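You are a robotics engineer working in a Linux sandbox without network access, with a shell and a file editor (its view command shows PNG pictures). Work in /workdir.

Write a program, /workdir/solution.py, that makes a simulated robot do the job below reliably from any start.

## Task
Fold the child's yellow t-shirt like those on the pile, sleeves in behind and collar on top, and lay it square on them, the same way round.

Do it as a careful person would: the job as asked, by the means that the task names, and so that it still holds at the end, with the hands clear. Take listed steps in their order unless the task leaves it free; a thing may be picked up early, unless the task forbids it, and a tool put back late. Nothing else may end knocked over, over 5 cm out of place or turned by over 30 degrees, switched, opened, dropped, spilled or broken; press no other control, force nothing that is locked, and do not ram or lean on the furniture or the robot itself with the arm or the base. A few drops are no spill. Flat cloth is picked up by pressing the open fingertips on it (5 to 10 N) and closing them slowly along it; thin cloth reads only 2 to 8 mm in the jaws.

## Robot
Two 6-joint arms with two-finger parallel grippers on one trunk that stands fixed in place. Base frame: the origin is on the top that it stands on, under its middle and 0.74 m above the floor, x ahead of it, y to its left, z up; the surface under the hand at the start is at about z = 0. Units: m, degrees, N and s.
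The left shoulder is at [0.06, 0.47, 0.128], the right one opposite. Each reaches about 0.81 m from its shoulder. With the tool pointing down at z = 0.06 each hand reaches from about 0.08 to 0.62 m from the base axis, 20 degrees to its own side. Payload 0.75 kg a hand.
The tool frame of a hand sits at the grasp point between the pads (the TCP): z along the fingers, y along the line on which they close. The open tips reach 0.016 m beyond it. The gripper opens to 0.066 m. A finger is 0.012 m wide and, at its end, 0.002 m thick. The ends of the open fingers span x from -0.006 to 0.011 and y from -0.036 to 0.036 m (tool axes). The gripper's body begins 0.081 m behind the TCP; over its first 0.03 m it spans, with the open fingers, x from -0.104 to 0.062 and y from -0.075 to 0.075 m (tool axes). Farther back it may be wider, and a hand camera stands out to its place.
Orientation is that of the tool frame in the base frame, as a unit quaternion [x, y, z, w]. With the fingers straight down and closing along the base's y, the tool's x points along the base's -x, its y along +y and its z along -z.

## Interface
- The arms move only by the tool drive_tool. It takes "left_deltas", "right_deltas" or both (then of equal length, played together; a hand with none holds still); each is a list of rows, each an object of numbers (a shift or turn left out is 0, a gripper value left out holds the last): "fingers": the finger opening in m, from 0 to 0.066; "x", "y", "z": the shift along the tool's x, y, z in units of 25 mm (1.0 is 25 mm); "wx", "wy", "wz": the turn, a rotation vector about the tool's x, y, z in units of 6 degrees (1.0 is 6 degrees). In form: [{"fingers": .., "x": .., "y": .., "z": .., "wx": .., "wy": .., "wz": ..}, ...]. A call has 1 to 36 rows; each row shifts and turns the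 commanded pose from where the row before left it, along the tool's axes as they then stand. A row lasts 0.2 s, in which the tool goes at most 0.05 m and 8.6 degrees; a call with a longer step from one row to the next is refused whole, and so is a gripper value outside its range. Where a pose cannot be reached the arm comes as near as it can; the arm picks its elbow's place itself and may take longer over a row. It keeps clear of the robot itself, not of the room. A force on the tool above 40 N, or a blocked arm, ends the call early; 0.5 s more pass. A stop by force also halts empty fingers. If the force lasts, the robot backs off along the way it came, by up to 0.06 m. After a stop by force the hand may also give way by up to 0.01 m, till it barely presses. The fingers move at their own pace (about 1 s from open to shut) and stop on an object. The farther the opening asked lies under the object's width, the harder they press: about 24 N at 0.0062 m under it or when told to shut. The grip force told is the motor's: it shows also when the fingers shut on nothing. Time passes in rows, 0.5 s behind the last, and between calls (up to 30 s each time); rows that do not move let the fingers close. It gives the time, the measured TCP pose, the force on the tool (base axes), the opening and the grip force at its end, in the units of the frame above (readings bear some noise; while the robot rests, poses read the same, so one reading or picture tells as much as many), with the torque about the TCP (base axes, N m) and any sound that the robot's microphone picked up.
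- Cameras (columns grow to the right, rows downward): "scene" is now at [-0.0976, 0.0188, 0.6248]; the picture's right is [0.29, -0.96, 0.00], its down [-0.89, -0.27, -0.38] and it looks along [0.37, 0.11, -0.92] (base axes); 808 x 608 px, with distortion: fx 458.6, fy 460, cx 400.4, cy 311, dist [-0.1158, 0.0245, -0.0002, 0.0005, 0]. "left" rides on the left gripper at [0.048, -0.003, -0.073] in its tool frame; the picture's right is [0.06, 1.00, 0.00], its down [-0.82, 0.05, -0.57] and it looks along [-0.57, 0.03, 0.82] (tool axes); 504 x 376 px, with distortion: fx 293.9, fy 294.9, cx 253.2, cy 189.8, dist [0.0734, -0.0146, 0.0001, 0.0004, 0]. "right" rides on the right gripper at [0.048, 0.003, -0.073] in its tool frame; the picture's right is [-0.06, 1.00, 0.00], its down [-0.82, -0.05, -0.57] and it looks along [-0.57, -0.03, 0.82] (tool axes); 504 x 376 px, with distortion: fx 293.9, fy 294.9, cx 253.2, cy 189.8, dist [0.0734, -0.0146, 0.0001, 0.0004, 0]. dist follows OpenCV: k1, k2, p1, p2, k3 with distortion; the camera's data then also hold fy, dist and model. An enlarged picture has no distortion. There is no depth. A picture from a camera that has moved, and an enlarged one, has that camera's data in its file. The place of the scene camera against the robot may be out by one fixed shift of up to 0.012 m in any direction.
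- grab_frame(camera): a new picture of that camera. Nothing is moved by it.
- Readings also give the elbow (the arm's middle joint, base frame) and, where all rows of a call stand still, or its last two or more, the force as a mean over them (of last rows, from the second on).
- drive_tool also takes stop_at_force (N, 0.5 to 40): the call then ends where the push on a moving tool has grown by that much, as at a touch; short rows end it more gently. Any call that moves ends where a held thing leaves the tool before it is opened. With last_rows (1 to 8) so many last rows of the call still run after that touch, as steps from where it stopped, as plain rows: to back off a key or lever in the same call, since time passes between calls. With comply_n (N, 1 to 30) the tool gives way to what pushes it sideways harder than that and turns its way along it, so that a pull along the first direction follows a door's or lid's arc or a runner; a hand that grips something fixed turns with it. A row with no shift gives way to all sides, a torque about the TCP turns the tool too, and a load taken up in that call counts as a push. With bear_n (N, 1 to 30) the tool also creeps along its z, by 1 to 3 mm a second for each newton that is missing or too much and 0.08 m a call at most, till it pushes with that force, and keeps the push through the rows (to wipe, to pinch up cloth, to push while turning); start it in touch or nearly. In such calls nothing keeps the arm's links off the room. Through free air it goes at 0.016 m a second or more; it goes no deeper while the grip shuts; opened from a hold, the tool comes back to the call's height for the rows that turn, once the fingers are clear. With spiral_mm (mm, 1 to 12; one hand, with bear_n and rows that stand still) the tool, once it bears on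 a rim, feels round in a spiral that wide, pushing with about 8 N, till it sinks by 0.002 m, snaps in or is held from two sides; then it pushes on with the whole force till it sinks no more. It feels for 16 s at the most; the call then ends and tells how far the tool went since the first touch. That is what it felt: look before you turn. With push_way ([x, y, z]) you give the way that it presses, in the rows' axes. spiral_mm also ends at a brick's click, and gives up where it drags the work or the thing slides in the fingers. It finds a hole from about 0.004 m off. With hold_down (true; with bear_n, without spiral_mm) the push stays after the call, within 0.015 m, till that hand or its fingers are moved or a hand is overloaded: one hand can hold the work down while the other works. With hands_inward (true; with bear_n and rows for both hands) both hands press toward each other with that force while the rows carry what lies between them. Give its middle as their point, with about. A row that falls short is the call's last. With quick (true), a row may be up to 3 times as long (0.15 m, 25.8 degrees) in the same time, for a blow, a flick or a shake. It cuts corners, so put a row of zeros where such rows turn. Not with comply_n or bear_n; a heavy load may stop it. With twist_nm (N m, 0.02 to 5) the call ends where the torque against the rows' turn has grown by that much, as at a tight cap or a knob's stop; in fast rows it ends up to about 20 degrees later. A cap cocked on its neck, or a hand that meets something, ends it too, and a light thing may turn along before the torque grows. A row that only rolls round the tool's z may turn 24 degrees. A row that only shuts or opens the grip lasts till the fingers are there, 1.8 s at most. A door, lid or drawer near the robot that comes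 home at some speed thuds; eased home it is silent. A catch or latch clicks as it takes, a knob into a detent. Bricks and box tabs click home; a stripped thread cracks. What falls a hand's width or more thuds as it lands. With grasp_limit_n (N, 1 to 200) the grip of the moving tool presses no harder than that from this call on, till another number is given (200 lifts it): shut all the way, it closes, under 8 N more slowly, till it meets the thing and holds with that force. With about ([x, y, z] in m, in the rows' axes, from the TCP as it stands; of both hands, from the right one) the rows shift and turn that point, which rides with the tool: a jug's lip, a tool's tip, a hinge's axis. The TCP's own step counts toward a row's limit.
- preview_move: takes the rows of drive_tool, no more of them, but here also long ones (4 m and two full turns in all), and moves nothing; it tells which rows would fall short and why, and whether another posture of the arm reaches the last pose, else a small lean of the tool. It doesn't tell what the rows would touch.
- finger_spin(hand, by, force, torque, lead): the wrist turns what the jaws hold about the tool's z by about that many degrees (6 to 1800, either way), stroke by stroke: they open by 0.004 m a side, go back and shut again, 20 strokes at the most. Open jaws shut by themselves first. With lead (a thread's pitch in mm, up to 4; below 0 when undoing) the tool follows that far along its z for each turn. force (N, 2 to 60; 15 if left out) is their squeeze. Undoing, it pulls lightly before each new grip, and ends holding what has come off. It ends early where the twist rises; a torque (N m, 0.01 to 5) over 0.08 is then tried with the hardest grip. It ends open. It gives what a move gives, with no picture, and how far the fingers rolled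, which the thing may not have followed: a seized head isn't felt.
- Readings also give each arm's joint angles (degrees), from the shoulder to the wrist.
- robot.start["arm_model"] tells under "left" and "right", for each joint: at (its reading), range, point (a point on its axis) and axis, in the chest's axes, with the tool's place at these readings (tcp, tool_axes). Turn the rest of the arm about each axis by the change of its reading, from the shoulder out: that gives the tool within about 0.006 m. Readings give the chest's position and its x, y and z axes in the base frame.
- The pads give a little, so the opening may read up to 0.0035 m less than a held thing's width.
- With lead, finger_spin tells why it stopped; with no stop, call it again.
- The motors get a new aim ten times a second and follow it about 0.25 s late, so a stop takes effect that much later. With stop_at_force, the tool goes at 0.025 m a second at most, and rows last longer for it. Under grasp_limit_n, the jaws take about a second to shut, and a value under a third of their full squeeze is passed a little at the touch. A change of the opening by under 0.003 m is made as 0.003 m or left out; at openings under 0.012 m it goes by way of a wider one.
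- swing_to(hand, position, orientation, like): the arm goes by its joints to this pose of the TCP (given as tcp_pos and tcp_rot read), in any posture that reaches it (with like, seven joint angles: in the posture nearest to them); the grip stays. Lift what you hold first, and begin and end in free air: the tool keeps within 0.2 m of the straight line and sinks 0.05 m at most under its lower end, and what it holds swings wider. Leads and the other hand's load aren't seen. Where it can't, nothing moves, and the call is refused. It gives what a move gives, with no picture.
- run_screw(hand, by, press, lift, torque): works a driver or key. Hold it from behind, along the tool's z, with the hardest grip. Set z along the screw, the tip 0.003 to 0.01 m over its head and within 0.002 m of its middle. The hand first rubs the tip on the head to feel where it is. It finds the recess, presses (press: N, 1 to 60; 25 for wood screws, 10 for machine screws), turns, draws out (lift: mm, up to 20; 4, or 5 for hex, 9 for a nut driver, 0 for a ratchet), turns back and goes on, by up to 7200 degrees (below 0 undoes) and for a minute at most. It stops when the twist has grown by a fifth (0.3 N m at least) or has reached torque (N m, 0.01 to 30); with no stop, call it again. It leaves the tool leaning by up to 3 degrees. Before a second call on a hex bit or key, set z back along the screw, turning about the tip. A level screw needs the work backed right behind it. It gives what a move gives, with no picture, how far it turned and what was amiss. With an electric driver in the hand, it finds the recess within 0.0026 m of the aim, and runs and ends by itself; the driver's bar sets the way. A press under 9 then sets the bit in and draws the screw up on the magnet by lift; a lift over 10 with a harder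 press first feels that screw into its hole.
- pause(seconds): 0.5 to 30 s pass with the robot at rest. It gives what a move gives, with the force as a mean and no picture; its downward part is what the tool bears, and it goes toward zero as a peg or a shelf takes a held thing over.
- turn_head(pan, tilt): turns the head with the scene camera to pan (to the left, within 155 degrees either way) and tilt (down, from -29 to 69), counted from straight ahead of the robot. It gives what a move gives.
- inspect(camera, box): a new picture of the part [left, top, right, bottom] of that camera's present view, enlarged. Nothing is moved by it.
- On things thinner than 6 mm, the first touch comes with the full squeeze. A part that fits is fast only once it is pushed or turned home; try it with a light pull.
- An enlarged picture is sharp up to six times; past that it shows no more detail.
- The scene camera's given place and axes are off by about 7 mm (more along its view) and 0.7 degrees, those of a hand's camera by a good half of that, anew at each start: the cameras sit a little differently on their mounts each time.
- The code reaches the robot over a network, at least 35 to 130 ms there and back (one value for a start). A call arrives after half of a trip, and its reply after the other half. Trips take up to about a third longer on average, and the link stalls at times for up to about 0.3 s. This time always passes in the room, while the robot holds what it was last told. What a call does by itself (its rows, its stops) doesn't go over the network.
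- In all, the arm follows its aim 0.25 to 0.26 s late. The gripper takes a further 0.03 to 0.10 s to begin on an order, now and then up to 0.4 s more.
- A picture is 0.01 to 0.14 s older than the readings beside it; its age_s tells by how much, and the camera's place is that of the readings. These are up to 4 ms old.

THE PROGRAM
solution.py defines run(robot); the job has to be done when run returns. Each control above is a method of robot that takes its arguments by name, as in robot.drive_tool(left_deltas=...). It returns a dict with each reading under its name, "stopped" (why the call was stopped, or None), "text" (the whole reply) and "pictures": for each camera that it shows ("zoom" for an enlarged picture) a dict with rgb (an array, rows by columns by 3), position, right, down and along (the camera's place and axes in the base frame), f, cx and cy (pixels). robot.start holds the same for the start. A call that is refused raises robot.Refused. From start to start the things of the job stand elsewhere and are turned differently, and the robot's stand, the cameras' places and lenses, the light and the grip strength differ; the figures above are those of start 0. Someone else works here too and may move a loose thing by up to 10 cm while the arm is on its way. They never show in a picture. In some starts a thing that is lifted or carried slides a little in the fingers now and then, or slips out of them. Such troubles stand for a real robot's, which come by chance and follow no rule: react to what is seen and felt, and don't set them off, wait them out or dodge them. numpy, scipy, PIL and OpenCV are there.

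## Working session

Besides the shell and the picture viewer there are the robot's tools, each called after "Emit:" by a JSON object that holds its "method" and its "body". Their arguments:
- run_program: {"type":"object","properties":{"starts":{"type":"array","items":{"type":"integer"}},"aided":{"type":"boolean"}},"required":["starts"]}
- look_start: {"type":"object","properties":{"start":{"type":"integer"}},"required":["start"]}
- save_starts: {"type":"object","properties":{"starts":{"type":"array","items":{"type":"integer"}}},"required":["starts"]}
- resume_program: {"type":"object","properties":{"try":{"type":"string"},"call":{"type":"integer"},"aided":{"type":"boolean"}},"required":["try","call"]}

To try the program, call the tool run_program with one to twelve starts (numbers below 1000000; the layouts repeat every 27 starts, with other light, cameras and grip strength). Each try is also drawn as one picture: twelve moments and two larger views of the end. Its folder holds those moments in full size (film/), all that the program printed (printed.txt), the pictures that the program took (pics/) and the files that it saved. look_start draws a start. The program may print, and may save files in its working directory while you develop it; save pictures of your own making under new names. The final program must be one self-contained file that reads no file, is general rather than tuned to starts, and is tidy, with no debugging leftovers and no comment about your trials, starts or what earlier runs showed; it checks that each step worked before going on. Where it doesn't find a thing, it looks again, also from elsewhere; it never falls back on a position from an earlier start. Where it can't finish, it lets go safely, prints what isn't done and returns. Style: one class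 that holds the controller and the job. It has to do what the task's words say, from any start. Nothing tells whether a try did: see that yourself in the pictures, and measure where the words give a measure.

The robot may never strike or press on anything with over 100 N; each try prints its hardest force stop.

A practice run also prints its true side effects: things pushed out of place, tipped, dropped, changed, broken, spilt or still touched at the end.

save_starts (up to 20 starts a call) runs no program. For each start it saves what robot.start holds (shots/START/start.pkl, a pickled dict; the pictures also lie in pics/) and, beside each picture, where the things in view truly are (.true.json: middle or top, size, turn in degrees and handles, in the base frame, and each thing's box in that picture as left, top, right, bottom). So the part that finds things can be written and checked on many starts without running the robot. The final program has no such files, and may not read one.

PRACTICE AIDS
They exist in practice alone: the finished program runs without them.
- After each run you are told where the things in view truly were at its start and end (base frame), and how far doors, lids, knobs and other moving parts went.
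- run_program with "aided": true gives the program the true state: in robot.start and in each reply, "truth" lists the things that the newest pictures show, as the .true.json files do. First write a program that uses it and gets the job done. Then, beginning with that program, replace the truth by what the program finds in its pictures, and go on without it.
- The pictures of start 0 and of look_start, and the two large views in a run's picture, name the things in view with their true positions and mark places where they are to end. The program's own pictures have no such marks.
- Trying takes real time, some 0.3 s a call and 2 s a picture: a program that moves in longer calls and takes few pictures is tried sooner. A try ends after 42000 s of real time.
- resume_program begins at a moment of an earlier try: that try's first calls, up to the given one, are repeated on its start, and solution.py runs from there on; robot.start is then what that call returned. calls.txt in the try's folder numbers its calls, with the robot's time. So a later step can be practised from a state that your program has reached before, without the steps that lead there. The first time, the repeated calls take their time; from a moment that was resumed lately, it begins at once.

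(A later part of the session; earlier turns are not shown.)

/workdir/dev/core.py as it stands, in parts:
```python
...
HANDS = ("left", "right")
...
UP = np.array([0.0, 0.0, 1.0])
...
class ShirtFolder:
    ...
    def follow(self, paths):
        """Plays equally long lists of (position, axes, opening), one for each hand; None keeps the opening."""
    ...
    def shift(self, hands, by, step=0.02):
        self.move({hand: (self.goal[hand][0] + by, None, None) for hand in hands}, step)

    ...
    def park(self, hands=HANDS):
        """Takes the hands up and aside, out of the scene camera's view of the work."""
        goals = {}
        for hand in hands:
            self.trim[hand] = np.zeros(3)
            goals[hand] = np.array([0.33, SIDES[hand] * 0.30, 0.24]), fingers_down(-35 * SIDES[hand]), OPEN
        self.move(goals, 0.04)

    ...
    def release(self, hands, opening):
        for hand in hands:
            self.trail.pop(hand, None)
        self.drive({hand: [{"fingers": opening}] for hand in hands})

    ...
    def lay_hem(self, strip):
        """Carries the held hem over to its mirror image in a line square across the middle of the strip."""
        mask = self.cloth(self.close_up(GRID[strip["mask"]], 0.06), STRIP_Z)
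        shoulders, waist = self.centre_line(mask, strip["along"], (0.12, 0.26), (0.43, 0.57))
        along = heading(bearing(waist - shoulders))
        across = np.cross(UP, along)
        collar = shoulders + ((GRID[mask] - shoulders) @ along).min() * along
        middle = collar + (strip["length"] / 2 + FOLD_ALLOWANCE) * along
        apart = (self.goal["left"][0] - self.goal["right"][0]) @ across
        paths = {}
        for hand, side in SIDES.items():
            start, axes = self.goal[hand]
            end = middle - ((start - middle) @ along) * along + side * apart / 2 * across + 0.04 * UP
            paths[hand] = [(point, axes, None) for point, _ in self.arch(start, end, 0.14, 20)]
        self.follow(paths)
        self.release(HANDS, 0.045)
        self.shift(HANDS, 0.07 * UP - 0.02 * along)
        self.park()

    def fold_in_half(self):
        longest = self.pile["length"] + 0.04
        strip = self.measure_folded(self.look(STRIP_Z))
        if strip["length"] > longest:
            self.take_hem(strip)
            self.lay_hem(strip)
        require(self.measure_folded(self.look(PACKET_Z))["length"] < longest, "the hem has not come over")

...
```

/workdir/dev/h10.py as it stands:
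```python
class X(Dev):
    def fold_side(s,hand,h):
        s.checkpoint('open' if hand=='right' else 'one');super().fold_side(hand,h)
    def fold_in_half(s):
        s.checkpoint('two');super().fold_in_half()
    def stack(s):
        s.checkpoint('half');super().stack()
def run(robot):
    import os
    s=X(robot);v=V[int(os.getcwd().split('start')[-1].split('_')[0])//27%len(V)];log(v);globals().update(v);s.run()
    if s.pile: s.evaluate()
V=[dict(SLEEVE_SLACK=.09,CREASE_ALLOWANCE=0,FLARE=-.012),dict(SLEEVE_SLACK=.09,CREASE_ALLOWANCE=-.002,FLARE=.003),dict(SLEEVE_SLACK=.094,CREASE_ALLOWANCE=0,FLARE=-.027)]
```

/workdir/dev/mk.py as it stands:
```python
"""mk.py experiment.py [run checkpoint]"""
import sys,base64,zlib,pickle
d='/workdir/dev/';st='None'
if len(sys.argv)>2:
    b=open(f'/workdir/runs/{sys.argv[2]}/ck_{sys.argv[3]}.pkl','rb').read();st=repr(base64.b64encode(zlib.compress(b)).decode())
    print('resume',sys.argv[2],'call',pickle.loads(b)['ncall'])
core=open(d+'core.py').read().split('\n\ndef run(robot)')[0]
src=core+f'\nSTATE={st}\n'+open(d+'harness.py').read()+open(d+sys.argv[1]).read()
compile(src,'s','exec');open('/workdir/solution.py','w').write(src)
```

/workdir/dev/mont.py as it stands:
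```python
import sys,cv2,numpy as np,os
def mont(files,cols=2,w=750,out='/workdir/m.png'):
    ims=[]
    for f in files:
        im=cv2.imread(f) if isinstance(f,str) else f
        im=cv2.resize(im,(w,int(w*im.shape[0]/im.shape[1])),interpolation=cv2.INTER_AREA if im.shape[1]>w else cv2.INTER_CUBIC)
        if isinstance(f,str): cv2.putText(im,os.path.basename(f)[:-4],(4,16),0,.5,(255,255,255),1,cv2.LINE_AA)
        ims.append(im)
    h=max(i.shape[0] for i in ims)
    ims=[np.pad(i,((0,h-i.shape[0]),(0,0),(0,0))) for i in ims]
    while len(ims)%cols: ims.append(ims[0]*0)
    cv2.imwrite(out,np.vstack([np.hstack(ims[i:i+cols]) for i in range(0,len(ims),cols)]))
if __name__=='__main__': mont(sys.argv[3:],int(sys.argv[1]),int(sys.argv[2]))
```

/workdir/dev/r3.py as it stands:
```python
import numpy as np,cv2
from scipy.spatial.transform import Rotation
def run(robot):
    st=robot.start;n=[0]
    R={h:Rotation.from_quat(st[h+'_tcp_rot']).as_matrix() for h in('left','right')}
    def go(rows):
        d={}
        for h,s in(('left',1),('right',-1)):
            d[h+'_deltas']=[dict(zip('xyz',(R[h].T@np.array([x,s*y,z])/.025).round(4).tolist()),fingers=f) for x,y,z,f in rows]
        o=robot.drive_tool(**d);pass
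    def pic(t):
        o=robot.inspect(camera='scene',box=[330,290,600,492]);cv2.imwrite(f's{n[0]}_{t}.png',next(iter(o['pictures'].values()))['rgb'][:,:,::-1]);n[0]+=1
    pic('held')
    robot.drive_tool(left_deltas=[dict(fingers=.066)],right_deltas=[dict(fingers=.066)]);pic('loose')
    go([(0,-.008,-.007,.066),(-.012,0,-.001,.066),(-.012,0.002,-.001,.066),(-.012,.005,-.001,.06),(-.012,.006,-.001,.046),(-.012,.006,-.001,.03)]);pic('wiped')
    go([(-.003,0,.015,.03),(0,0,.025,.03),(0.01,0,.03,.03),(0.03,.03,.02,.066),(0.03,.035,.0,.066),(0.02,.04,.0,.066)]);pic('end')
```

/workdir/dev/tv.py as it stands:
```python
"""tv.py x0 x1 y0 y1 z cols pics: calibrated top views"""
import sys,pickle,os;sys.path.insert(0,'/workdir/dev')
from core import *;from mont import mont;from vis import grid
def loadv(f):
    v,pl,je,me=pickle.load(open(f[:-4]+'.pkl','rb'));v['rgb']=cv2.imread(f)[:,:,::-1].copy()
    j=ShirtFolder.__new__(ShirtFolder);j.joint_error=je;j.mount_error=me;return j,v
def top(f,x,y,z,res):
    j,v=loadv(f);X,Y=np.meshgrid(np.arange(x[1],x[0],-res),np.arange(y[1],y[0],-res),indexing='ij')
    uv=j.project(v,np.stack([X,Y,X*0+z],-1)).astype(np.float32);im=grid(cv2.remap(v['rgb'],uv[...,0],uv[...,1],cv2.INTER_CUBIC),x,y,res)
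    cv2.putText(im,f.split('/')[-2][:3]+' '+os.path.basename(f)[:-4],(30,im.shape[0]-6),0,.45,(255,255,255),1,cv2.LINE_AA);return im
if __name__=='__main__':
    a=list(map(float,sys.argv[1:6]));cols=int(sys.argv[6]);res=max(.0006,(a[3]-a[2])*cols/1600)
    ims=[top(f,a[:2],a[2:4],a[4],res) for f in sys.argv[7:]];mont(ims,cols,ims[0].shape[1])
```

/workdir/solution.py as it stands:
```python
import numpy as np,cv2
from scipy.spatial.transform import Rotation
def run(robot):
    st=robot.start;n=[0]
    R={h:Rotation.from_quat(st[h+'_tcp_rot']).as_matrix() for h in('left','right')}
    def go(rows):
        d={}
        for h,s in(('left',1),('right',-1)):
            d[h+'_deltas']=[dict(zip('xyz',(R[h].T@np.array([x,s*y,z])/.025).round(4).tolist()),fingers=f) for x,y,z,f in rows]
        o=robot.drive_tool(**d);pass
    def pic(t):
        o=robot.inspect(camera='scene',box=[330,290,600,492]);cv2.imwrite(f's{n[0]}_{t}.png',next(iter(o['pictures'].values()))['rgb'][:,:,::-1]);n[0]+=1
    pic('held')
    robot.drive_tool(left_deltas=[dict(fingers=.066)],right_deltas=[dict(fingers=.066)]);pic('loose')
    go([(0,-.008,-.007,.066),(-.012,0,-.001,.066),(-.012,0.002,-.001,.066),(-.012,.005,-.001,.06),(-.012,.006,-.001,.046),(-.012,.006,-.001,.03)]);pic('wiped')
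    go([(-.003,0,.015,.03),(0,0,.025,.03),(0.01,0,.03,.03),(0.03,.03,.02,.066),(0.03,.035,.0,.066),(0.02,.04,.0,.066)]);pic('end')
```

Emit:
{"method": "resume_program", "body": {"try": "025_start359", "call": 110}}

```text
start 359: the program ran to its end; ended at 143 s after 7 calls; force stops 0; side effects: none; picture: runs/038_start359/film.png
truly, at the start (base frame, m): yellow t-shirt middle [0.241, 0.02, 0.002], its own corners (two of the hem, then the upper outer ends) [[0.424, 0.155, 0.002], [0.423, -0.114, 0.005], [0.154, -0.189, 0.003], [0.154, 0.229, 0.003]], the middle of its top edge [0.081, 0.02, 0.002], 100% lying open; folded pink t-shirt middle [0.237, 0.358, 0.03], turned 66.0 degrees; folded teal t-shirt middle [0.244, 0.368, 0.01], turned 64.0 degrees
truly, at the end (base frame, m): yellow t-shirt middle [0.219, 0.013, 0.012], its own corners (two of the hem, then the upper outer ends) [[0.116, 0.047, 0.004], [0.126, -0.037, 0.008], [0.213, 0.054, 0.013], [0.223, -0.029, 0.01]], the middle of its top edge [0.139, 0.012, 0.002], 27% lying open; folded pink t-shirt middle [0.237, 0.358, 0.03], turned 66.0 degrees; folded teal t-shirt middle [0.244, 0.368, 0.01], turned 64.0 degrees
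```

Emit:
{"method": "resume_program", "body": {"try": "026_start409", "call": 103}}

```text
start 409: the program ran to its end; ended at 144 s after 7 calls; force stops 0; side effects: none; picture: runs/039_start409/film.png
truly, at the start (base frame, m): yellow t-shirt middle [0.241, 0.02, 0.002], its own corners (two of the hem, then the upper outer ends) [[0.424, 0.155, 0.002], [0.423, -0.114, 0.005], [0.154, -0.189, 0.003], [0.154, 0.229, 0.003]], the middle of its top edge [0.081, 0.02, 0.002], 100% lying open; folded pink t-shirt middle [0.275, 0.416, 0.03], turned 65.0 degrees; folded teal t-shirt middle [0.282, 0.425, 0.01], turned 62.0 degrees
truly, at the end (base frame, m): yellow t-shirt middle [0.221, 0.032, 0.011], its own corners (two of the hem, then the upper outer ends) [[0.122, 0.101, 0.002], [0.13, -0.024, 0.004], [0.211, 0.069, 0.011], [0.214, -0.001, 0.01]], the middle of its top edge [0.139, 0.036, 0.002], 30% lying open; folded pink t-shirt middle [0.275, 0.416, 0.03], turned 65.0 degrees; folded teal t-shirt middle [0.282, 0.425, 0.01], turned 62.0 degrees
```

Emit:
{"method": "resume_program", "body": {"try": "026_start410", "call": 113}}

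```text
start 410: the program ran to its end; ended at 155 s after 7 calls; force stops 0; side effects: none; picture: runs/040_start410/film.png
truly, at the start (base frame, m): yellow t-shirt middle [0.241, 0.02, 0.002], its own corners (two of the hem, then the upper outer ends) [[0.424, 0.155, 0.002], [0.423, -0.114, 0.005], [0.154, -0.189, 0.003], [0.154, 0.229, 0.003]], the middle of its top edge [0.081, 0.02, 0.002], 100% lying open; folded pink t-shirt middle [0.247, 0.363, 0.03], turned 126.0 degrees; folded teal t-shirt middle [0.246, 0.374, 0.01], turned 123.0 degrees
truly, at the end (base frame, m): yellow t-shirt middle [0.217, 0.019, 0.012], its own corners (two of the hem, then the upper outer ends) [[0.123, 0.069, 0.008], [0.126, -0.031, 0.008], [0.212, 0.057, 0.017], [0.209, -0.027, 0.005]], the middle of its top edge [0.134, 0.019, 0.002], 29% lying open; folded pink t-shirt middle [0.247, 0.363, 0.03], turned 126.0 degrees; folded teal t-shirt middle [0.246, 0.374, 0.01], turned 123.0 degrees
```

```bash
cd /workdir; python3 dev/mont.py 4 400 runs/03[7-9]_*/s2_*.png runs/040_*/s2_*.png runs/03[7-9]_*/s3_*.png runs/040_*/s3_*.png
```

```text
(no output)
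```

View /workdir/m.png

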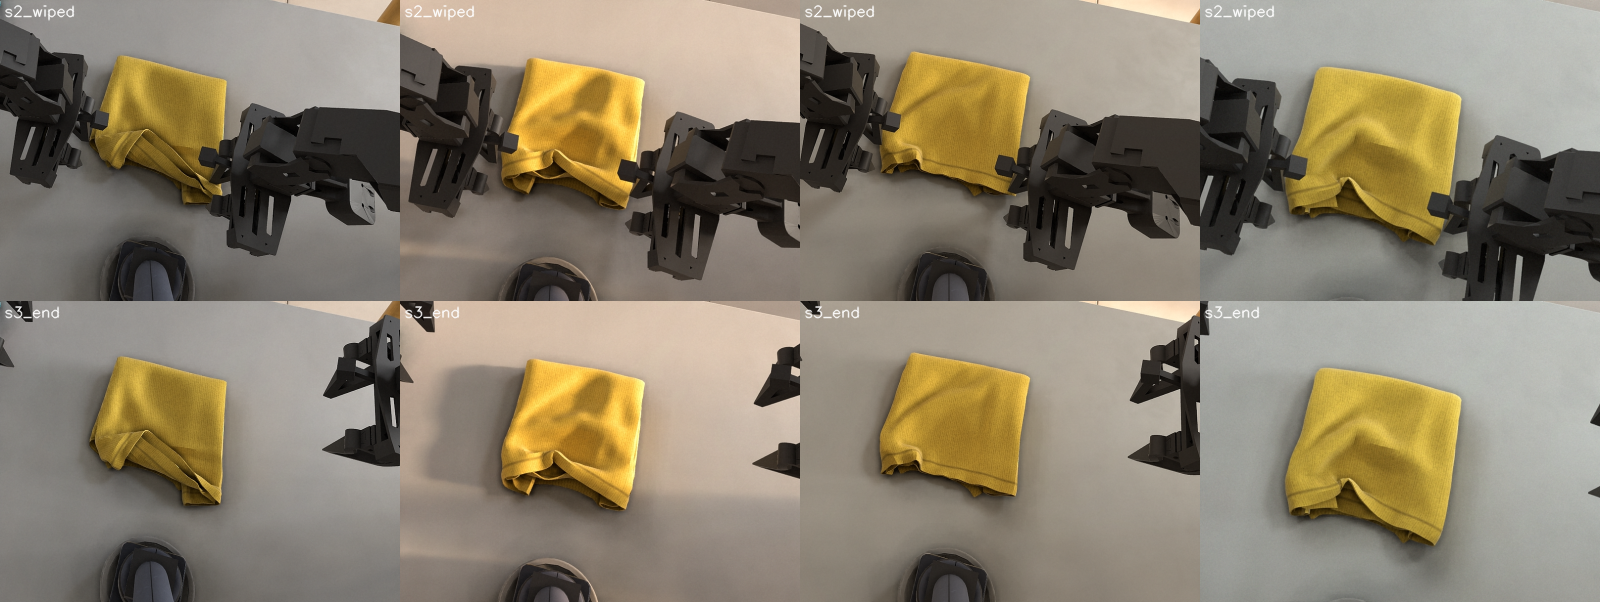

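```bash
cd /workdir; python3 - <<'E'
s=open('dev/r3.py').read()
a=s.index("    pic('held')")
s=s[:a]+"""    pic('held')
    go([(-.008,0.001,0.002,0),(-.008,0.002,0.002,0)]);pic('drawn')
    robot.drive_tool(left_deltas=[dict(fingers=.014)],right_deltas=[dict(fingers=.014)]);pic('loose')
    go([(-.007,0,-.003,.022),(-.007,0,-.003,.03),(-.008,0,-.002,.036),(-.01,0,0,.036),(-.01,0,0,.036)])
    go([(-.003,0,.015,.036),(0,0,.025,.036),(0.01,0,.03,.036),(0.03,.03,.02,.066),(0.03,.035,.0,.066),(0.02,.04,.0,.066)]);pic('end')
"""
open('dev/r4.py','w').write(s)
E
cp dev/r4.py solution.py
```

```text
(no output)
```

Emit:
{"method": "resume_program", "body": {"try": "025_start334", "call": 106}}

```text
start 334: the program ran to its end; ended at 156 s after 8 calls; force stops 0; side effects: none; picture: runs/041_start334/film.png
truly, at the start (base frame, m): yellow t-shirt middle [0.241, 0.02, 0.002], its own corners (two of the hem, then the upper outer ends) [[0.423, 0.155, 0.002], [0.424, -0.114, 0.005], [0.154, -0.189, 0.003], [0.153, 0.229, 0.003]], the middle of its top edge [0.081, 0.02, 0.002], 100% lying open; folded pink t-shirt middle [0.279, 0.386, 0.03], turned 71.0 degrees; folded teal t-shirt middle [0.285, 0.399, 0.01], turned 68.0 degrees
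truly, at the end (base frame, m): yellow t-shirt middle [0.198, 0.025, 0.012], its own corners (two of the hem, then the upper outer ends) [[0.126, 0.059, 0.026], [0.09, -0.028, 0.01], [0.189, 0.07, 0.011], [0.197, -0.013, 0.006]], the middle of its top edge [0.123, 0.027, 0.002], 26% lying open; folded pink t-shirt middle [0.279, 0.386, 0.03], turned 71.0 degrees; folded teal t-shirt middle [0.285, 0.399, 0.01], turned 68.0 degrees
```

Emit:
{"method": "resume_program", "body": {"try": "025_start359", "call": 110}}

```text
start 359: the program ran to its end; ended at 147 s after 8 calls; force stops 0; side effects: none; picture: runs/042_start359/film.png
truly, at the start (base frame, m): yellow t-shirt middle [0.241, 0.02, 0.002], its own corners (two of the hem, then the upper outer ends) [[0.424, 0.155, 0.002], [0.423, -0.114, 0.005], [0.154, -0.189, 0.003], [0.154, 0.229, 0.003]], the middle of its top edge [0.081, 0.02, 0.002], 100% lying open; folded pink t-shirt middle [0.237, 0.358, 0.03], turned 66.0 degrees; folded teal t-shirt middle [0.244, 0.368, 0.01], turned 64.0 degrees
truly, at the end (base frame, m): yellow t-shirt middle [0.206, 0.014, 0.012], its own corners (two of the hem, then the upper outer ends) [[0.098, 0.052, 0.003], [0.114, -0.053, 0.002], [0.2, 0.055, 0.012], [0.215, -0.027, 0.01]], the middle of its top edge [0.129, 0.01, 0.002], 29% lying open; folded pink t-shirt middle [0.237, 0.358, 0.03], turned 66.0 degrees; folded teal t-shirt middle [0.244, 0.368, 0.01], turned 64.0 degrees
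```

Emit:
{"method": "resume_program", "body": {"try": "026_start410", "call": 113}}

```text
start 410: the program ran to its end; ended at 155 s after 8 calls; force stops 0; side effects: none; picture: runs/043_start410/film.png
truly, at the start (base frame, m): yellow t-shirt middle [0.241, 0.02, 0.002], its own corners (two of the hem, then the upper outer ends) [[0.424, 0.155, 0.002], [0.423, -0.114, 0.005], [0.154, -0.189, 0.003], [0.154, 0.229, 0.003]], the middle of its top edge [0.081, 0.02, 0.002], 100% lying open; folded pink t-shirt middle [0.247, 0.363, 0.03], turned 126.0 degrees; folded teal t-shirt middle [0.246, 0.374, 0.01], turned 123.0 degrees
truly, at the end (base frame, m): yellow t-shirt middle [0.205, 0.018, 0.012], its own corners (two of the hem, then the upper outer ends) [[0.11, 0.069, 0.015], [0.113, -0.041, 0.008], [0.199, 0.056, 0.017], [0.199, -0.028, 0.005]], the middle of its top edge [0.124, 0.015, 0.002], 29% lying open; folded pink t-shirt middle [0.247, 0.363, 0.03], turned 126.0 degrees; folded teal t-shirt middle [0.246, 0.374, 0.01], turned 123.0 degrees
```

```bash
cd /workdir; python3 dev/mont.py 4 400 runs/04[1-3]_*/s?_*.png
```

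```text
(no output)
```

View /workdir/m.png

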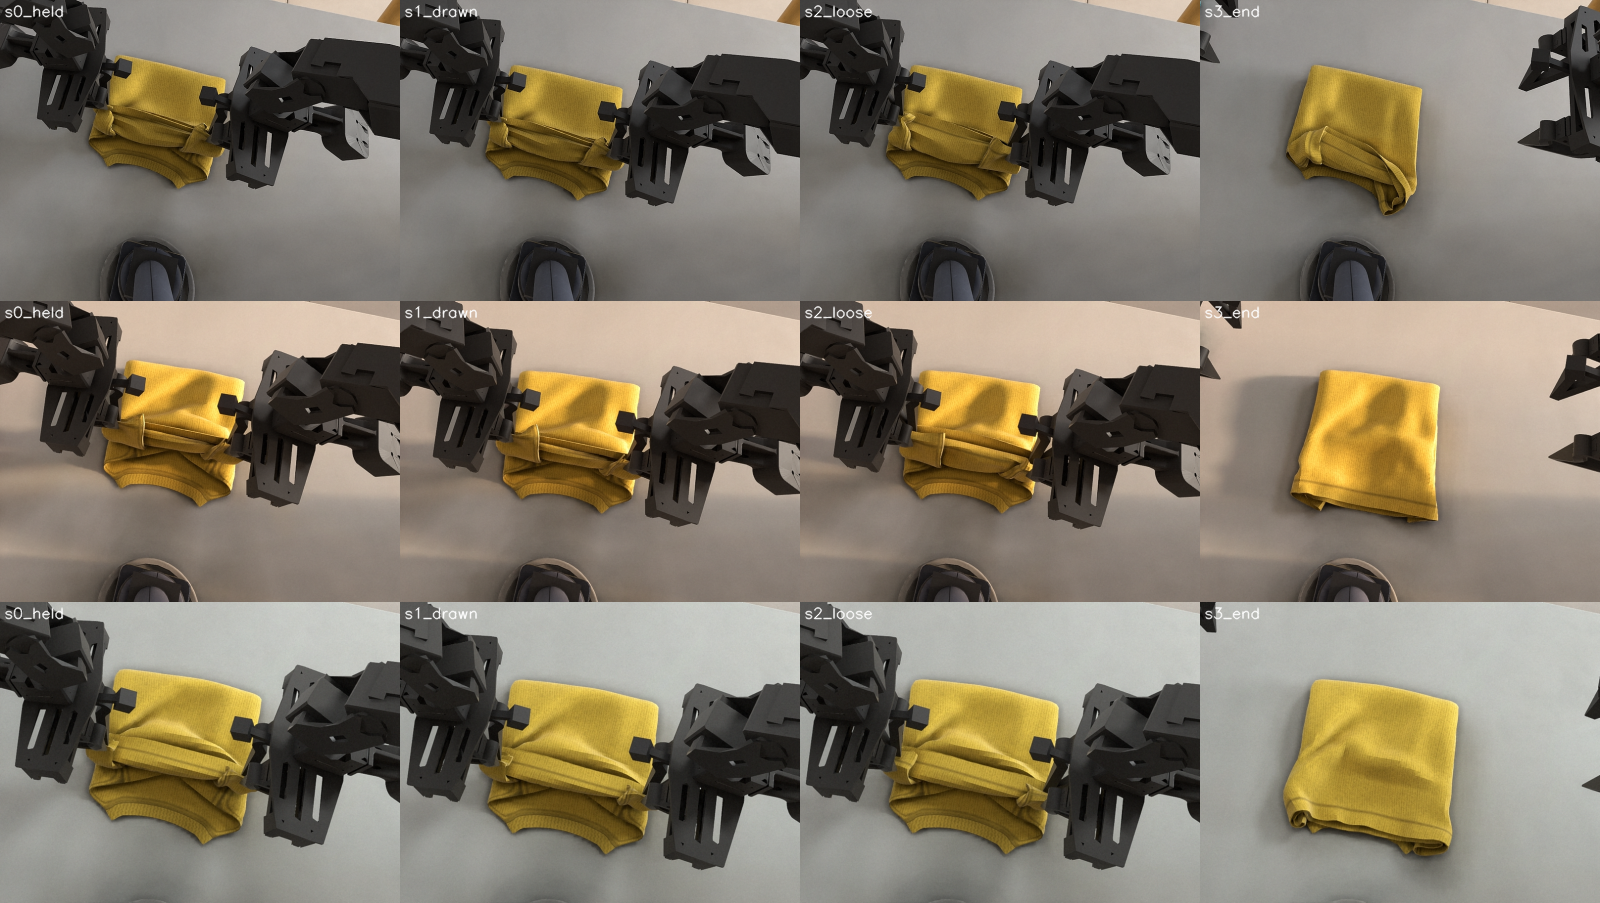

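```bash
cd /workdir; cp dev/core.py dev/core_026.py; python3 - <<'E'
s=open('dev/core.py').read()
def rep(a,b):
    global s
    assert s.count(a)==1,(a,s.count(a))
    s=s.replace(a,b)
rep("""        self.follow(paths)
        self.release(HANDS, 0.045)
        self.shift(HANDS, 0.07 * UP - 0.02 * along)
        self.park()
""","""        self.follow(paths)
        self.tip_hem_over(along)

    def tip_hem_over(self, along):
        \"\"\"Lets go while moving on, so that the hem's end, which stands up in the jaws, cannot fall backward.\"\"\"
        self.release(HANDS, 0.014)
        self.follow({hand: [(position - part * (0.055 * along + 0.004 * UP), axes, 0.014 + 0.028 * part)
                            for part in (0.14, 0.28, 0.44, 0.62, 0.8, 1.0)]
                     for hand, (position, axes) in self.goal.items()})
        self.shift(HANDS, 0.07 * UP)
        self.park()
""")
open('dev/core.py','w').write(s)
E
cd dev; sed '/^V=/d' h10.py > hb.py; (cat hb.py; echo "V=[dict(HEM_INSET=.013),dict(HEM_INSET=.008)]") > h11.py; python3 mk.py h11.py
```

```text
(no output)
```

Emit:
{"method": "run_program", "body": {"starts": [432,433,436,437,440,444,461,462,463,464,467,472], "aided": true}}

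```text
start 432: the program ran to its end; ended at 184 s after 139 calls; force stops 0; side effects: none; picture: runs/044_start432/film.png
truly, at the start (base frame, m): yellow t-shirt middle [0.241, 0.02, 0.002], its own corners (two of the hem, then the upper outer ends) [[0.424, 0.155, 0.002], [0.423, -0.114, 0.005], [0.154, -0.189, 0.003], [0.154, 0.229, 0.003]], the middle of its top edge [0.081, 0.02, 0.002], 100% lying open; folded pink t-shirt middle [0.295, 0.366, 0.03], turned 113.0 degrees; folded teal t-shirt middle [0.295, 0.369, 0.01], turned 110.0 degrees
truly, at the end (base frame, m): yellow t-shirt middle [0.307, 0.367, 0.056], its own corners (two of the hem, then the upper outer ends) [[0.238, 0.313, 0.042], [0.206, 0.38, 0.054], [0.324, 0.317, 0.062], [0.282, 0.405, 0.058]], the middle of its top edge [0.217, 0.338, 0.046], 26% lying open; folded pink t-shirt middle [0.295, 0.366, 0.03], turned 113.0 degrees; folded teal t-shirt middle [0.295, 0.369, 0.01], turned 110.0 degrees
The shirt lies folded on the pile.

start 433: the program ran to its end; ended at 193 s after 147 calls; force stops 0; side effects: none; picture: runs/044_start433/film.png
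truly, at the start (base frame, m): yellow t-shirt middle [0.241, 0.02, 0.002], its own corners (two of the hem, then the upper outer ends) [[0.423, 0.155, 0.002], [0.424, -0.114, 0.005], [0.154, -0.189, 0.003], [0.153, 0.229, 0.003]], the middle of its top edge [0.081, 0.02, 0.002], 100% lying open; folded pink t-shirt middle [0.255, 0.354, 0.03], turned 64.0 degrees; folded teal t-shirt middle [0.262, 0.363, 0.01], turned 62.0 degrees
truly, at the end (base frame, m): yellow t-shirt middle [0.265, 0.355, 0.058], its own corners (two of the hem, then the upper outer ends) [[0.171, 0.361, 0.042], [0.204, 0.436, 0.042], [0.238, 0.335, 0.057], [0.265, 0.392, 0.054]], the middle of its top edge [0.194, 0.41, 0.074], 25% lying open; folded pink t-shirt middle [0.255, 0.354, 0.03], turned 64.0 degrees; folded teal t-shirt middle [0.262, 0.363, 0.01], turned 62.0 degrees
The shirt lies folded on the pile.

start 436: the program ran to its end; ended at 197 s after 146 calls; force stops 0; side effects: none; picture: runs/044_start436/film.png
truly, at the start (base frame, m): yellow t-shirt middle [0.241, 0.02, 0.002], its own corners (two of the hem, then the upper outer ends) [[0.424, 0.155, 0.002], [0.423, -0.114, 0.005], [0.154, -0.189, 0.003], [0.154, 0.229, 0.003]], the middle of its top edge [0.081, 0.02, 0.002], 100% lying open; folded pink t-shirt middle [0.275, 0.416, 0.03], turned 65.0 degrees; folded teal t-shirt middle [0.282, 0.425, 0.01], turned 62.0 degrees
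truly, at the end (base frame, m): yellow t-shirt middle [0.284, 0.408, 0.054], its own corners (two of the hem, then the upper outer ends) [[0.186, 0.429, 0.048], [0.233, 0.518, 0.049], [0.261, 0.372, 0.059], [0.288, 0.445, 0.049]], the middle of its top edge [0.2, 0.441, 0.053], 29% lying open; folded pink t-shirt middle [0.275, 0.416, 0.03], turned 65.0 degrees; folded teal t-shirt middle [0.282, 0.425, 0.01], turned 62.0 degrees
The shirt lies folded on the pile.

start 437: the program ran to its end; ended at 198 s after 149 calls; force stops 0; side effects: none; picture: runs/044_start437/film.png
truly, at the start (base frame, m): yellow t-shirt middle [0.241, 0.02, 0.002], its own corners (two of the hem, then the upper outer ends) [[0.424, 0.155, 0.002], [0.423, -0.114, 0.005], [0.154, -0.189, 0.003], [0.154, 0.229, 0.003]], the middle of its top edge [0.081, 0.02, 0.002], 100% lying open; folded pink t-shirt middle [0.247, 0.363, 0.03], turned 126.0 degrees; folded teal t-shirt middle [0.246, 0.374, 0.01], turned 123.0 degrees
truly, at the end (base frame, m): yellow t-shirt middle [0.261, 0.366, 0.054], its own corners (two of the hem, then the upper outer ends) [[0.237, 0.26, 0.024], [0.143, 0.367, 0.047], [0.273, 0.34, 0.056], [0.235, 0.395, 0.05]], the middle of its top edge [0.193, 0.313, 0.042], 31% lying open; folded pink t-shirt middle [0.247, 0.363, 0.03], turned 126.0 degrees; folded teal t-shirt middle [0.246, 0.374, 0.01], turned 123.0 degrees
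The shirt lies folded on the pile.

start 440: the program ran to its end; ended at 192 s after 147 calls; force stops 0; side effects: none; picture: runs/044_start440/film.png
truly, at the start (base frame, m): yellow t-shirt middle [0.241, 0.02, 0.002], its own corners (two of the hem, then the upper outer ends) [[0.424, 0.155, 0.002], [0.423, -0.114, 0.005], [0.154, -0.189, 0.003], [0.154, 0.229, 0.003]], the middle of its top edge [0.081, 0.02, 0.002], 100% lying open; folded pink t-shirt middle [0.237, 0.358, 0.03], turned 66.0 degrees; folded teal t-shirt middle [0.244, 0.368, 0.01], turned 64.0 degrees
truly, at the end (base frame, m): yellow t-shirt middle [0.258, 0.355, 0.055], its own corners (two of the hem, then the upper outer ends) [[0.158, 0.359, 0.042], [0.216, 0.451, 0.051], [0.234, 0.322, 0.064], [0.267, 0.396, 0.056]], the middle of its top edge [0.173, 0.385, 0.042], 29% lying open; folded pink t-shirt middle [0.237, 0.358, 0.03], turned 66.0 degrees; folded teal t-shirt middle [0.244, 0.368, 0.01], turned 64.0 degrees
The shirt lies folded on the pile.

start 444: the program ran to its end; ended at 194 s after 143 calls; force stops 0; side effects: none; picture: runs/044_start444/film.png
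truly, at the start (base frame, m): yellow t-shirt middle [0.241, 0.02, 0.002], its own corners (two of the hem, then the upper outer ends) [[0.423, 0.155, 0.002], [0.424, -0.114, 0.005], [0.154, -0.189, 0.003], [0.153, 0.229, 0.003]], the middle of its top edge [0.081, 0.02, 0.002], 100% lying open; folded pink t-shirt middle [0.327, 0.365, 0.03], turned 90.0 degrees; folded teal t-shirt middle [0.33, 0.375, 0.01], turned 88.0 degrees
truly, at the end (base frame, m): yellow t-shirt middle [0.34, 0.361, 0.056], its own corners (two of the hem, then the upper outer ends) [[0.267, 0.314, 0.049], [0.242, 0.407, 0.041], [0.326, 0.324, 0.052], [0.327, 0.401, 0.071]], the middle of its top edge [0.249, 0.352, 0.044], 27% lying open; folded pink t-shirt middle [0.327, 0.365, 0.03], turned 90.0 degrees; folded teal t-shirt middle [0.33, 0.375, 0.01], turned 88.0 degrees
The shirt lies folded on the pile.

start 461: the program ran to its end; ended at 198 s after 144 calls; force stops 0; side effects: none; picture: runs/044_start461/film.png
truly, at the start (base frame, m): yellow t-shirt middle [0.241, 0.02, 0.002], its own corners (two of the hem, then the upper outer ends) [[0.423, 0.155, 0.002], [0.424, -0.114, 0.005], [0.154, -0.189, 0.003], [0.153, 0.229, 0.003]], the middle of its top edge [0.081, 0.02, 0.002], 100% lying open; folded pink t-shirt middle [0.312, 0.305, 0.03], turned 93.0 degrees; folded teal t-shirt middle [0.313, 0.313, 0.01], turned 91.0 degrees
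truly, at the end (base frame, m): yellow t-shirt middle [0.318, 0.301, 0.057], its own corners (two of the hem, then the upper outer ends) [[0.229, 0.243, 0.04], [0.226, 0.345, 0.043], [0.304, 0.268, 0.05], [0.304, 0.34, 0.06]], the middle of its top edge [0.229, 0.299, 0.057], 27% lying open; folded pink t-shirt middle [0.312, 0.305, 0.03], turned 93.0 degrees; folded teal t-shirt middle [0.313, 0.313, 0.01], turned 91.0 degrees
The shirt lies folded on the pile.

start 462: the program ran to its end; ended at 193 s after 144 calls; force stops 0; side effects: none; picture: runs/044_start462/film.png
truly, at the start (base frame, m): yellow t-shirt middle [0.241, 0.02, 0.002], its own corners (two of the hem, then the upper outer ends) [[0.423, 0.155, 0.002], [0.424, -0.114, 0.005], [0.154, -0.189, 0.003], [0.153, 0.229, 0.003]], the middle of its top edge [0.081, 0.02, 0.002], 100% lying open; folded pink t-shirt middle [0.28, 0.391, 0.03], turned 115.0 degrees; folded teal t-shirt middle [0.279, 0.394, 0.01], turned 112.0 degrees
truly, at the end (base frame, m): yellow t-shirt middle [0.289, 0.393, 0.058], its own corners (two of the hem, then the upper outer ends) [[0.232, 0.311, 0.042], [0.209, 0.408, 0.045], [0.297, 0.362, 0.063], [0.258, 0.427, 0.062]], the middle of its top edge [0.221, 0.368, 0.043], 26% lying open; folded pink t-shirt middle [0.28, 0.391, 0.03], turned 115.0 degrees; folded teal t-shirt middle [0.279, 0.394, 0.01], turned 112.0 degrees
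The shirt lies folded on the pile.

start 463: the program ran to its end; ended at 190 s after 141 calls; force stops 0; side effects: none; picture: runs/044_start463/film.png
truly, at the start (base frame, m): yellow t-shirt middle [0.241, 0.02, 0.002], its own corners (two of the hem, then the upper outer ends) [[0.423, 0.155, 0.002], [0.424, -0.114, 0.005], [0.154, -0.189, 0.003], [0.153, 0.229, 0.003]], the middle of its top edge [0.081, 0.02, 0.002], 100% lying open; folded pink t-shirt middle [0.275, 0.416, 0.03], turned 65.0 degrees; folded teal t-shirt middle [0.282, 0.425, 0.01], turned 62.0 degrees
truly, at the end (base frame, m): yellow t-shirt middle [0.289, 0.411, 0.058], its own corners (two of the hem, then the upper outer ends) [[0.183, 0.404, 0.055], [0.256, 0.509, 0.048], [0.268, 0.388, 0.054], [0.303, 0.442, 0.07]], the middle of its top edge [0.214, 0.458, 0.043], 27% lying open; folded pink t-shirt middle [0.275, 0.416, 0.03], turned 65.0 degrees; folded teal t-shirt middle [0.282, 0.425, 0.01], turned 62.0 degrees
The shirt lies folded on the pile.

start 464: the program ran to its end; ended at 196 s after 144 calls; force stops 0; side effects: none; picture: runs/044_start464/film.png
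truly, at the start (base frame, m): yellow t-shirt middle [0.241, 0.02, 0.002], its own corners (two of the hem, then the upper outer ends) [[0.424, 0.155, 0.002], [0.423, -0.114, 0.005], [0.154, -0.189, 0.003], [0.154, 0.229, 0.003]], the middle of its top edge [0.081, 0.02, 0.002], 100% lying open; folded pink t-shirt middle [0.247, 0.363, 0.03], turned 126.0 degrees; folded teal t-shirt middle [0.246, 0.374, 0.01], turned 123.0 degrees
truly, at the end (base frame, m): yellow t-shirt middle [0.259, 0.364, 0.056], its own corners (two of the hem, then the upper outer ends) [[0.232, 0.261, 0.043], [0.156, 0.358, 0.052], [0.285, 0.322, 0.056], [0.224, 0.398, 0.061]], the middle of its top edge [0.181, 0.315, 0.044], 28% lying open; folded pink t-shirt middle [0.247, 0.363, 0.03], turned 126.0 degrees; folded teal t-shirt middle [0.246, 0.374, 0.01], turned 123.0 degrees
The shirt lies folded on the pile.

start 467: the program ran to its end; ended at 181 s after 145 calls; force stops 0; side effects: none; picture: runs/044_start467/film.png
truly, at the start (base frame, m): yellow t-shirt middle [0.241, 0.02, 0.002], its own corners (two of the hem, then the upper outer ends) [[0.424, 0.155, 0.002], [0.423, -0.114, 0.005], [0.154, -0.189, 0.003], [0.154, 0.229, 0.003]], the middle of its top edge [0.081, 0.02, 0.002], 100% lying open; folded pink t-shirt middle [0.237, 0.358, 0.03], turned 66.0 degrees; folded teal t-shirt middle [0.244, 0.368, 0.01], turned 64.0 degrees
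truly, at the end (base frame, m): yellow t-shirt middle [0.254, 0.348, 0.058], its own corners (two of the hem, then the upper outer ends) [[0.177, 0.36, 0.049], [0.21, 0.419, 0.045], [0.222, 0.311, 0.059], [0.263, 0.399, 0.062]], the middle of its top edge [0.185, 0.395, 0.042], 26% lying open; folded pink t-shirt middle [0.237, 0.358, 0.03], turned 66.0 degrees; folded teal t-shirt middle [0.244, 0.368, 0.01], turned 64.0 degrees
The shirt lies folded on the pile.

start 472: the program ran to its end; ended at 195 s after 142 calls; force stops 0; side effects: none; picture: runs/044_start472/film.png
truly, at the start (base frame, m): yellow t-shirt middle [0.241, 0.02, 0.002], its own corners (two of the hem, then the upper outer ends) [[0.423, 0.155, 0.002], [0.424, -0.114, 0.005], [0.154, -0.189, 0.003], [0.153, 0.229, 0.003]], the middle of its top edge [0.081, 0.02, 0.002], 100% lying open; folded pink t-shirt middle [0.277, 0.418, 0.03], turned 100.0 degrees; folded teal t-shirt middle [0.277, 0.421, 0.01], turned 97.0 degrees
truly, at the end (base frame, m): yellow t-shirt middle [0.286, 0.425, 0.057], its own corners (two of the hem, then the upper outer ends) [[0.201, 0.363, 0.042], [0.232, 0.489, 0.05], [0.273, 0.394, 0.062], [0.267, 0.458, 0.064]], the middle of its top edge [0.194, 0.415, 0.049], 29% lying open; folded pink t-shirt middle [0.277, 0.418, 0.03], turned 100.0 degrees; folded teal t-shirt middle [0.277, 0.421, 0.01], turned 97.0 degrees
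The shirt lies folded on the pile.
```

```bash
cd /workdir; cat > dev/see.sh <<'E'
#!/bin/bash
cd /workdir; python3 dev/q.py $1 | cut -c1-200; python3 dev/rep.py $1 pack; python3 dev/rep.py $1 over
for d in runs/$1_start*; do echo -n "${d##*start}: $(grep ' shut ' $d/log.txt | sed -n 3,4p | awk '{printf "%s/",$NF}') "; done; echo
python3 - <<P
import cv2,numpy as np
a=cv2.imread('m_pack.png');b=cv2.imread('m_over.png');n=330
t=[b[i*n:(i+1)*n,j*n:(j+1)*n] for i in range(b.shape[0]//n) for j in range(4)]
t=[cv2.resize(x,(a.shape[1]//6,)*2,interpolation=cv2.INTER_AREA) for x in t];t+=[t[0]*0]*(-len(t)%6)
cv2.imwrite('m.png',np.vstack([a]+[np.hstack(t[i:i+6]) for i in range(0,len(t),6)]))
P
E
chmod +x dev/see.sh; dev/see.sh 044
```

```text
044 432 rect 182x153 ang 0 fill 0.89 w [139, 148, 132] edges u 4,8 v -4,-13 neck 13 top 84 op 6.8>5.1 | HEM_INSET:0.013  
044 433 rect 184x154 ang 0 fill 0.81 w [118, 142, 130] edges u -5,1 v 2,-6 neck 26 top 92 op 7.5>5.3 | HEM_INSET:0.013  
044 436 rect 179x164 ang 2 fill 0.86 w [162, 155, 129] edges u 2,5 v -3,-1 neck -7 top 82 op 6.0>5.7 | HEM_INSET:0.013  
044 437 rect 180x178 ang 4 fill 0.85 w [164, 168, 164] edges u 2,6 v -14,2 neck -3 top 79 op 6.2>6.1 | HEM_INSET:0.013  
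044 440 rect 190x172 ang 4 fill 0.80 w [147, 168, 131] edges u -3,8 v 5,18 neck -13 top 78 op 6.3>6.0 | HEM_INSET:0.013  
044 444 rect 184x154 ang 3 fill 0.89 w [139, 151, 145] edges u -2,7 v -6,-12 neck -4 top 77 op 6.4>4.8 | HEM_INSET:0.013  
044 461 rect 182x157 ang -3 fill 0.88 w [143, 154, 149] edges u -4,-3 v -7,-9 neck 6 top 80 op 6.5>6.2 | HEM_INSET:0.008  
044 462 rect 178x156 ang -1 fill 0.87 w [140, 154, 135] edges u 0,0 v 7,1 neck 0 top 78 op 5.8>4.9 | HEM_INSET:0.008  
044 463 rect 183x156 ang -4 fill 0.87 w [142, 154, 114] edges u 4,11 v 5,2 neck 9 top 80 op 6.7>6.5 | HEM_INSET:0.008  
044 464 rect 180x157 ang 1 fill 0.90 w [150, 153, 149] edges u -4,0 v -7,-12 neck 9 top 80 op 6.2>5.4 | HEM_INSET:0.008  
044 467 rect 189x152 ang 0 fill 0.83 w [126, 145, 140] edges u -4,7 v 0,-10 neck 18 top 80 op 7.0>5.0 | HEM_INSET:0.008  
044 472 rect 182x166 ang -7 fill 0.85 w [140, 165, 117] edges u -9,4 v 2,10 neck 5 top 78 op 8.0>6.5 | HEM_INSET:0.008  
432: 3.7/6.8/ 433: 4.2/5.1/ 436: 6.2/3.4/ 437: 7.7/4.2/ 440: 4.2/3.3/ 444: 4.8/3.8/ 461: 3.8/4.3/ 462: 3.8/3.4/ 463: 6.7/3.4/ 464: 3.6/2.6/ 467: 3.6/4.0/ 472: 4.3/3.2/ 
```

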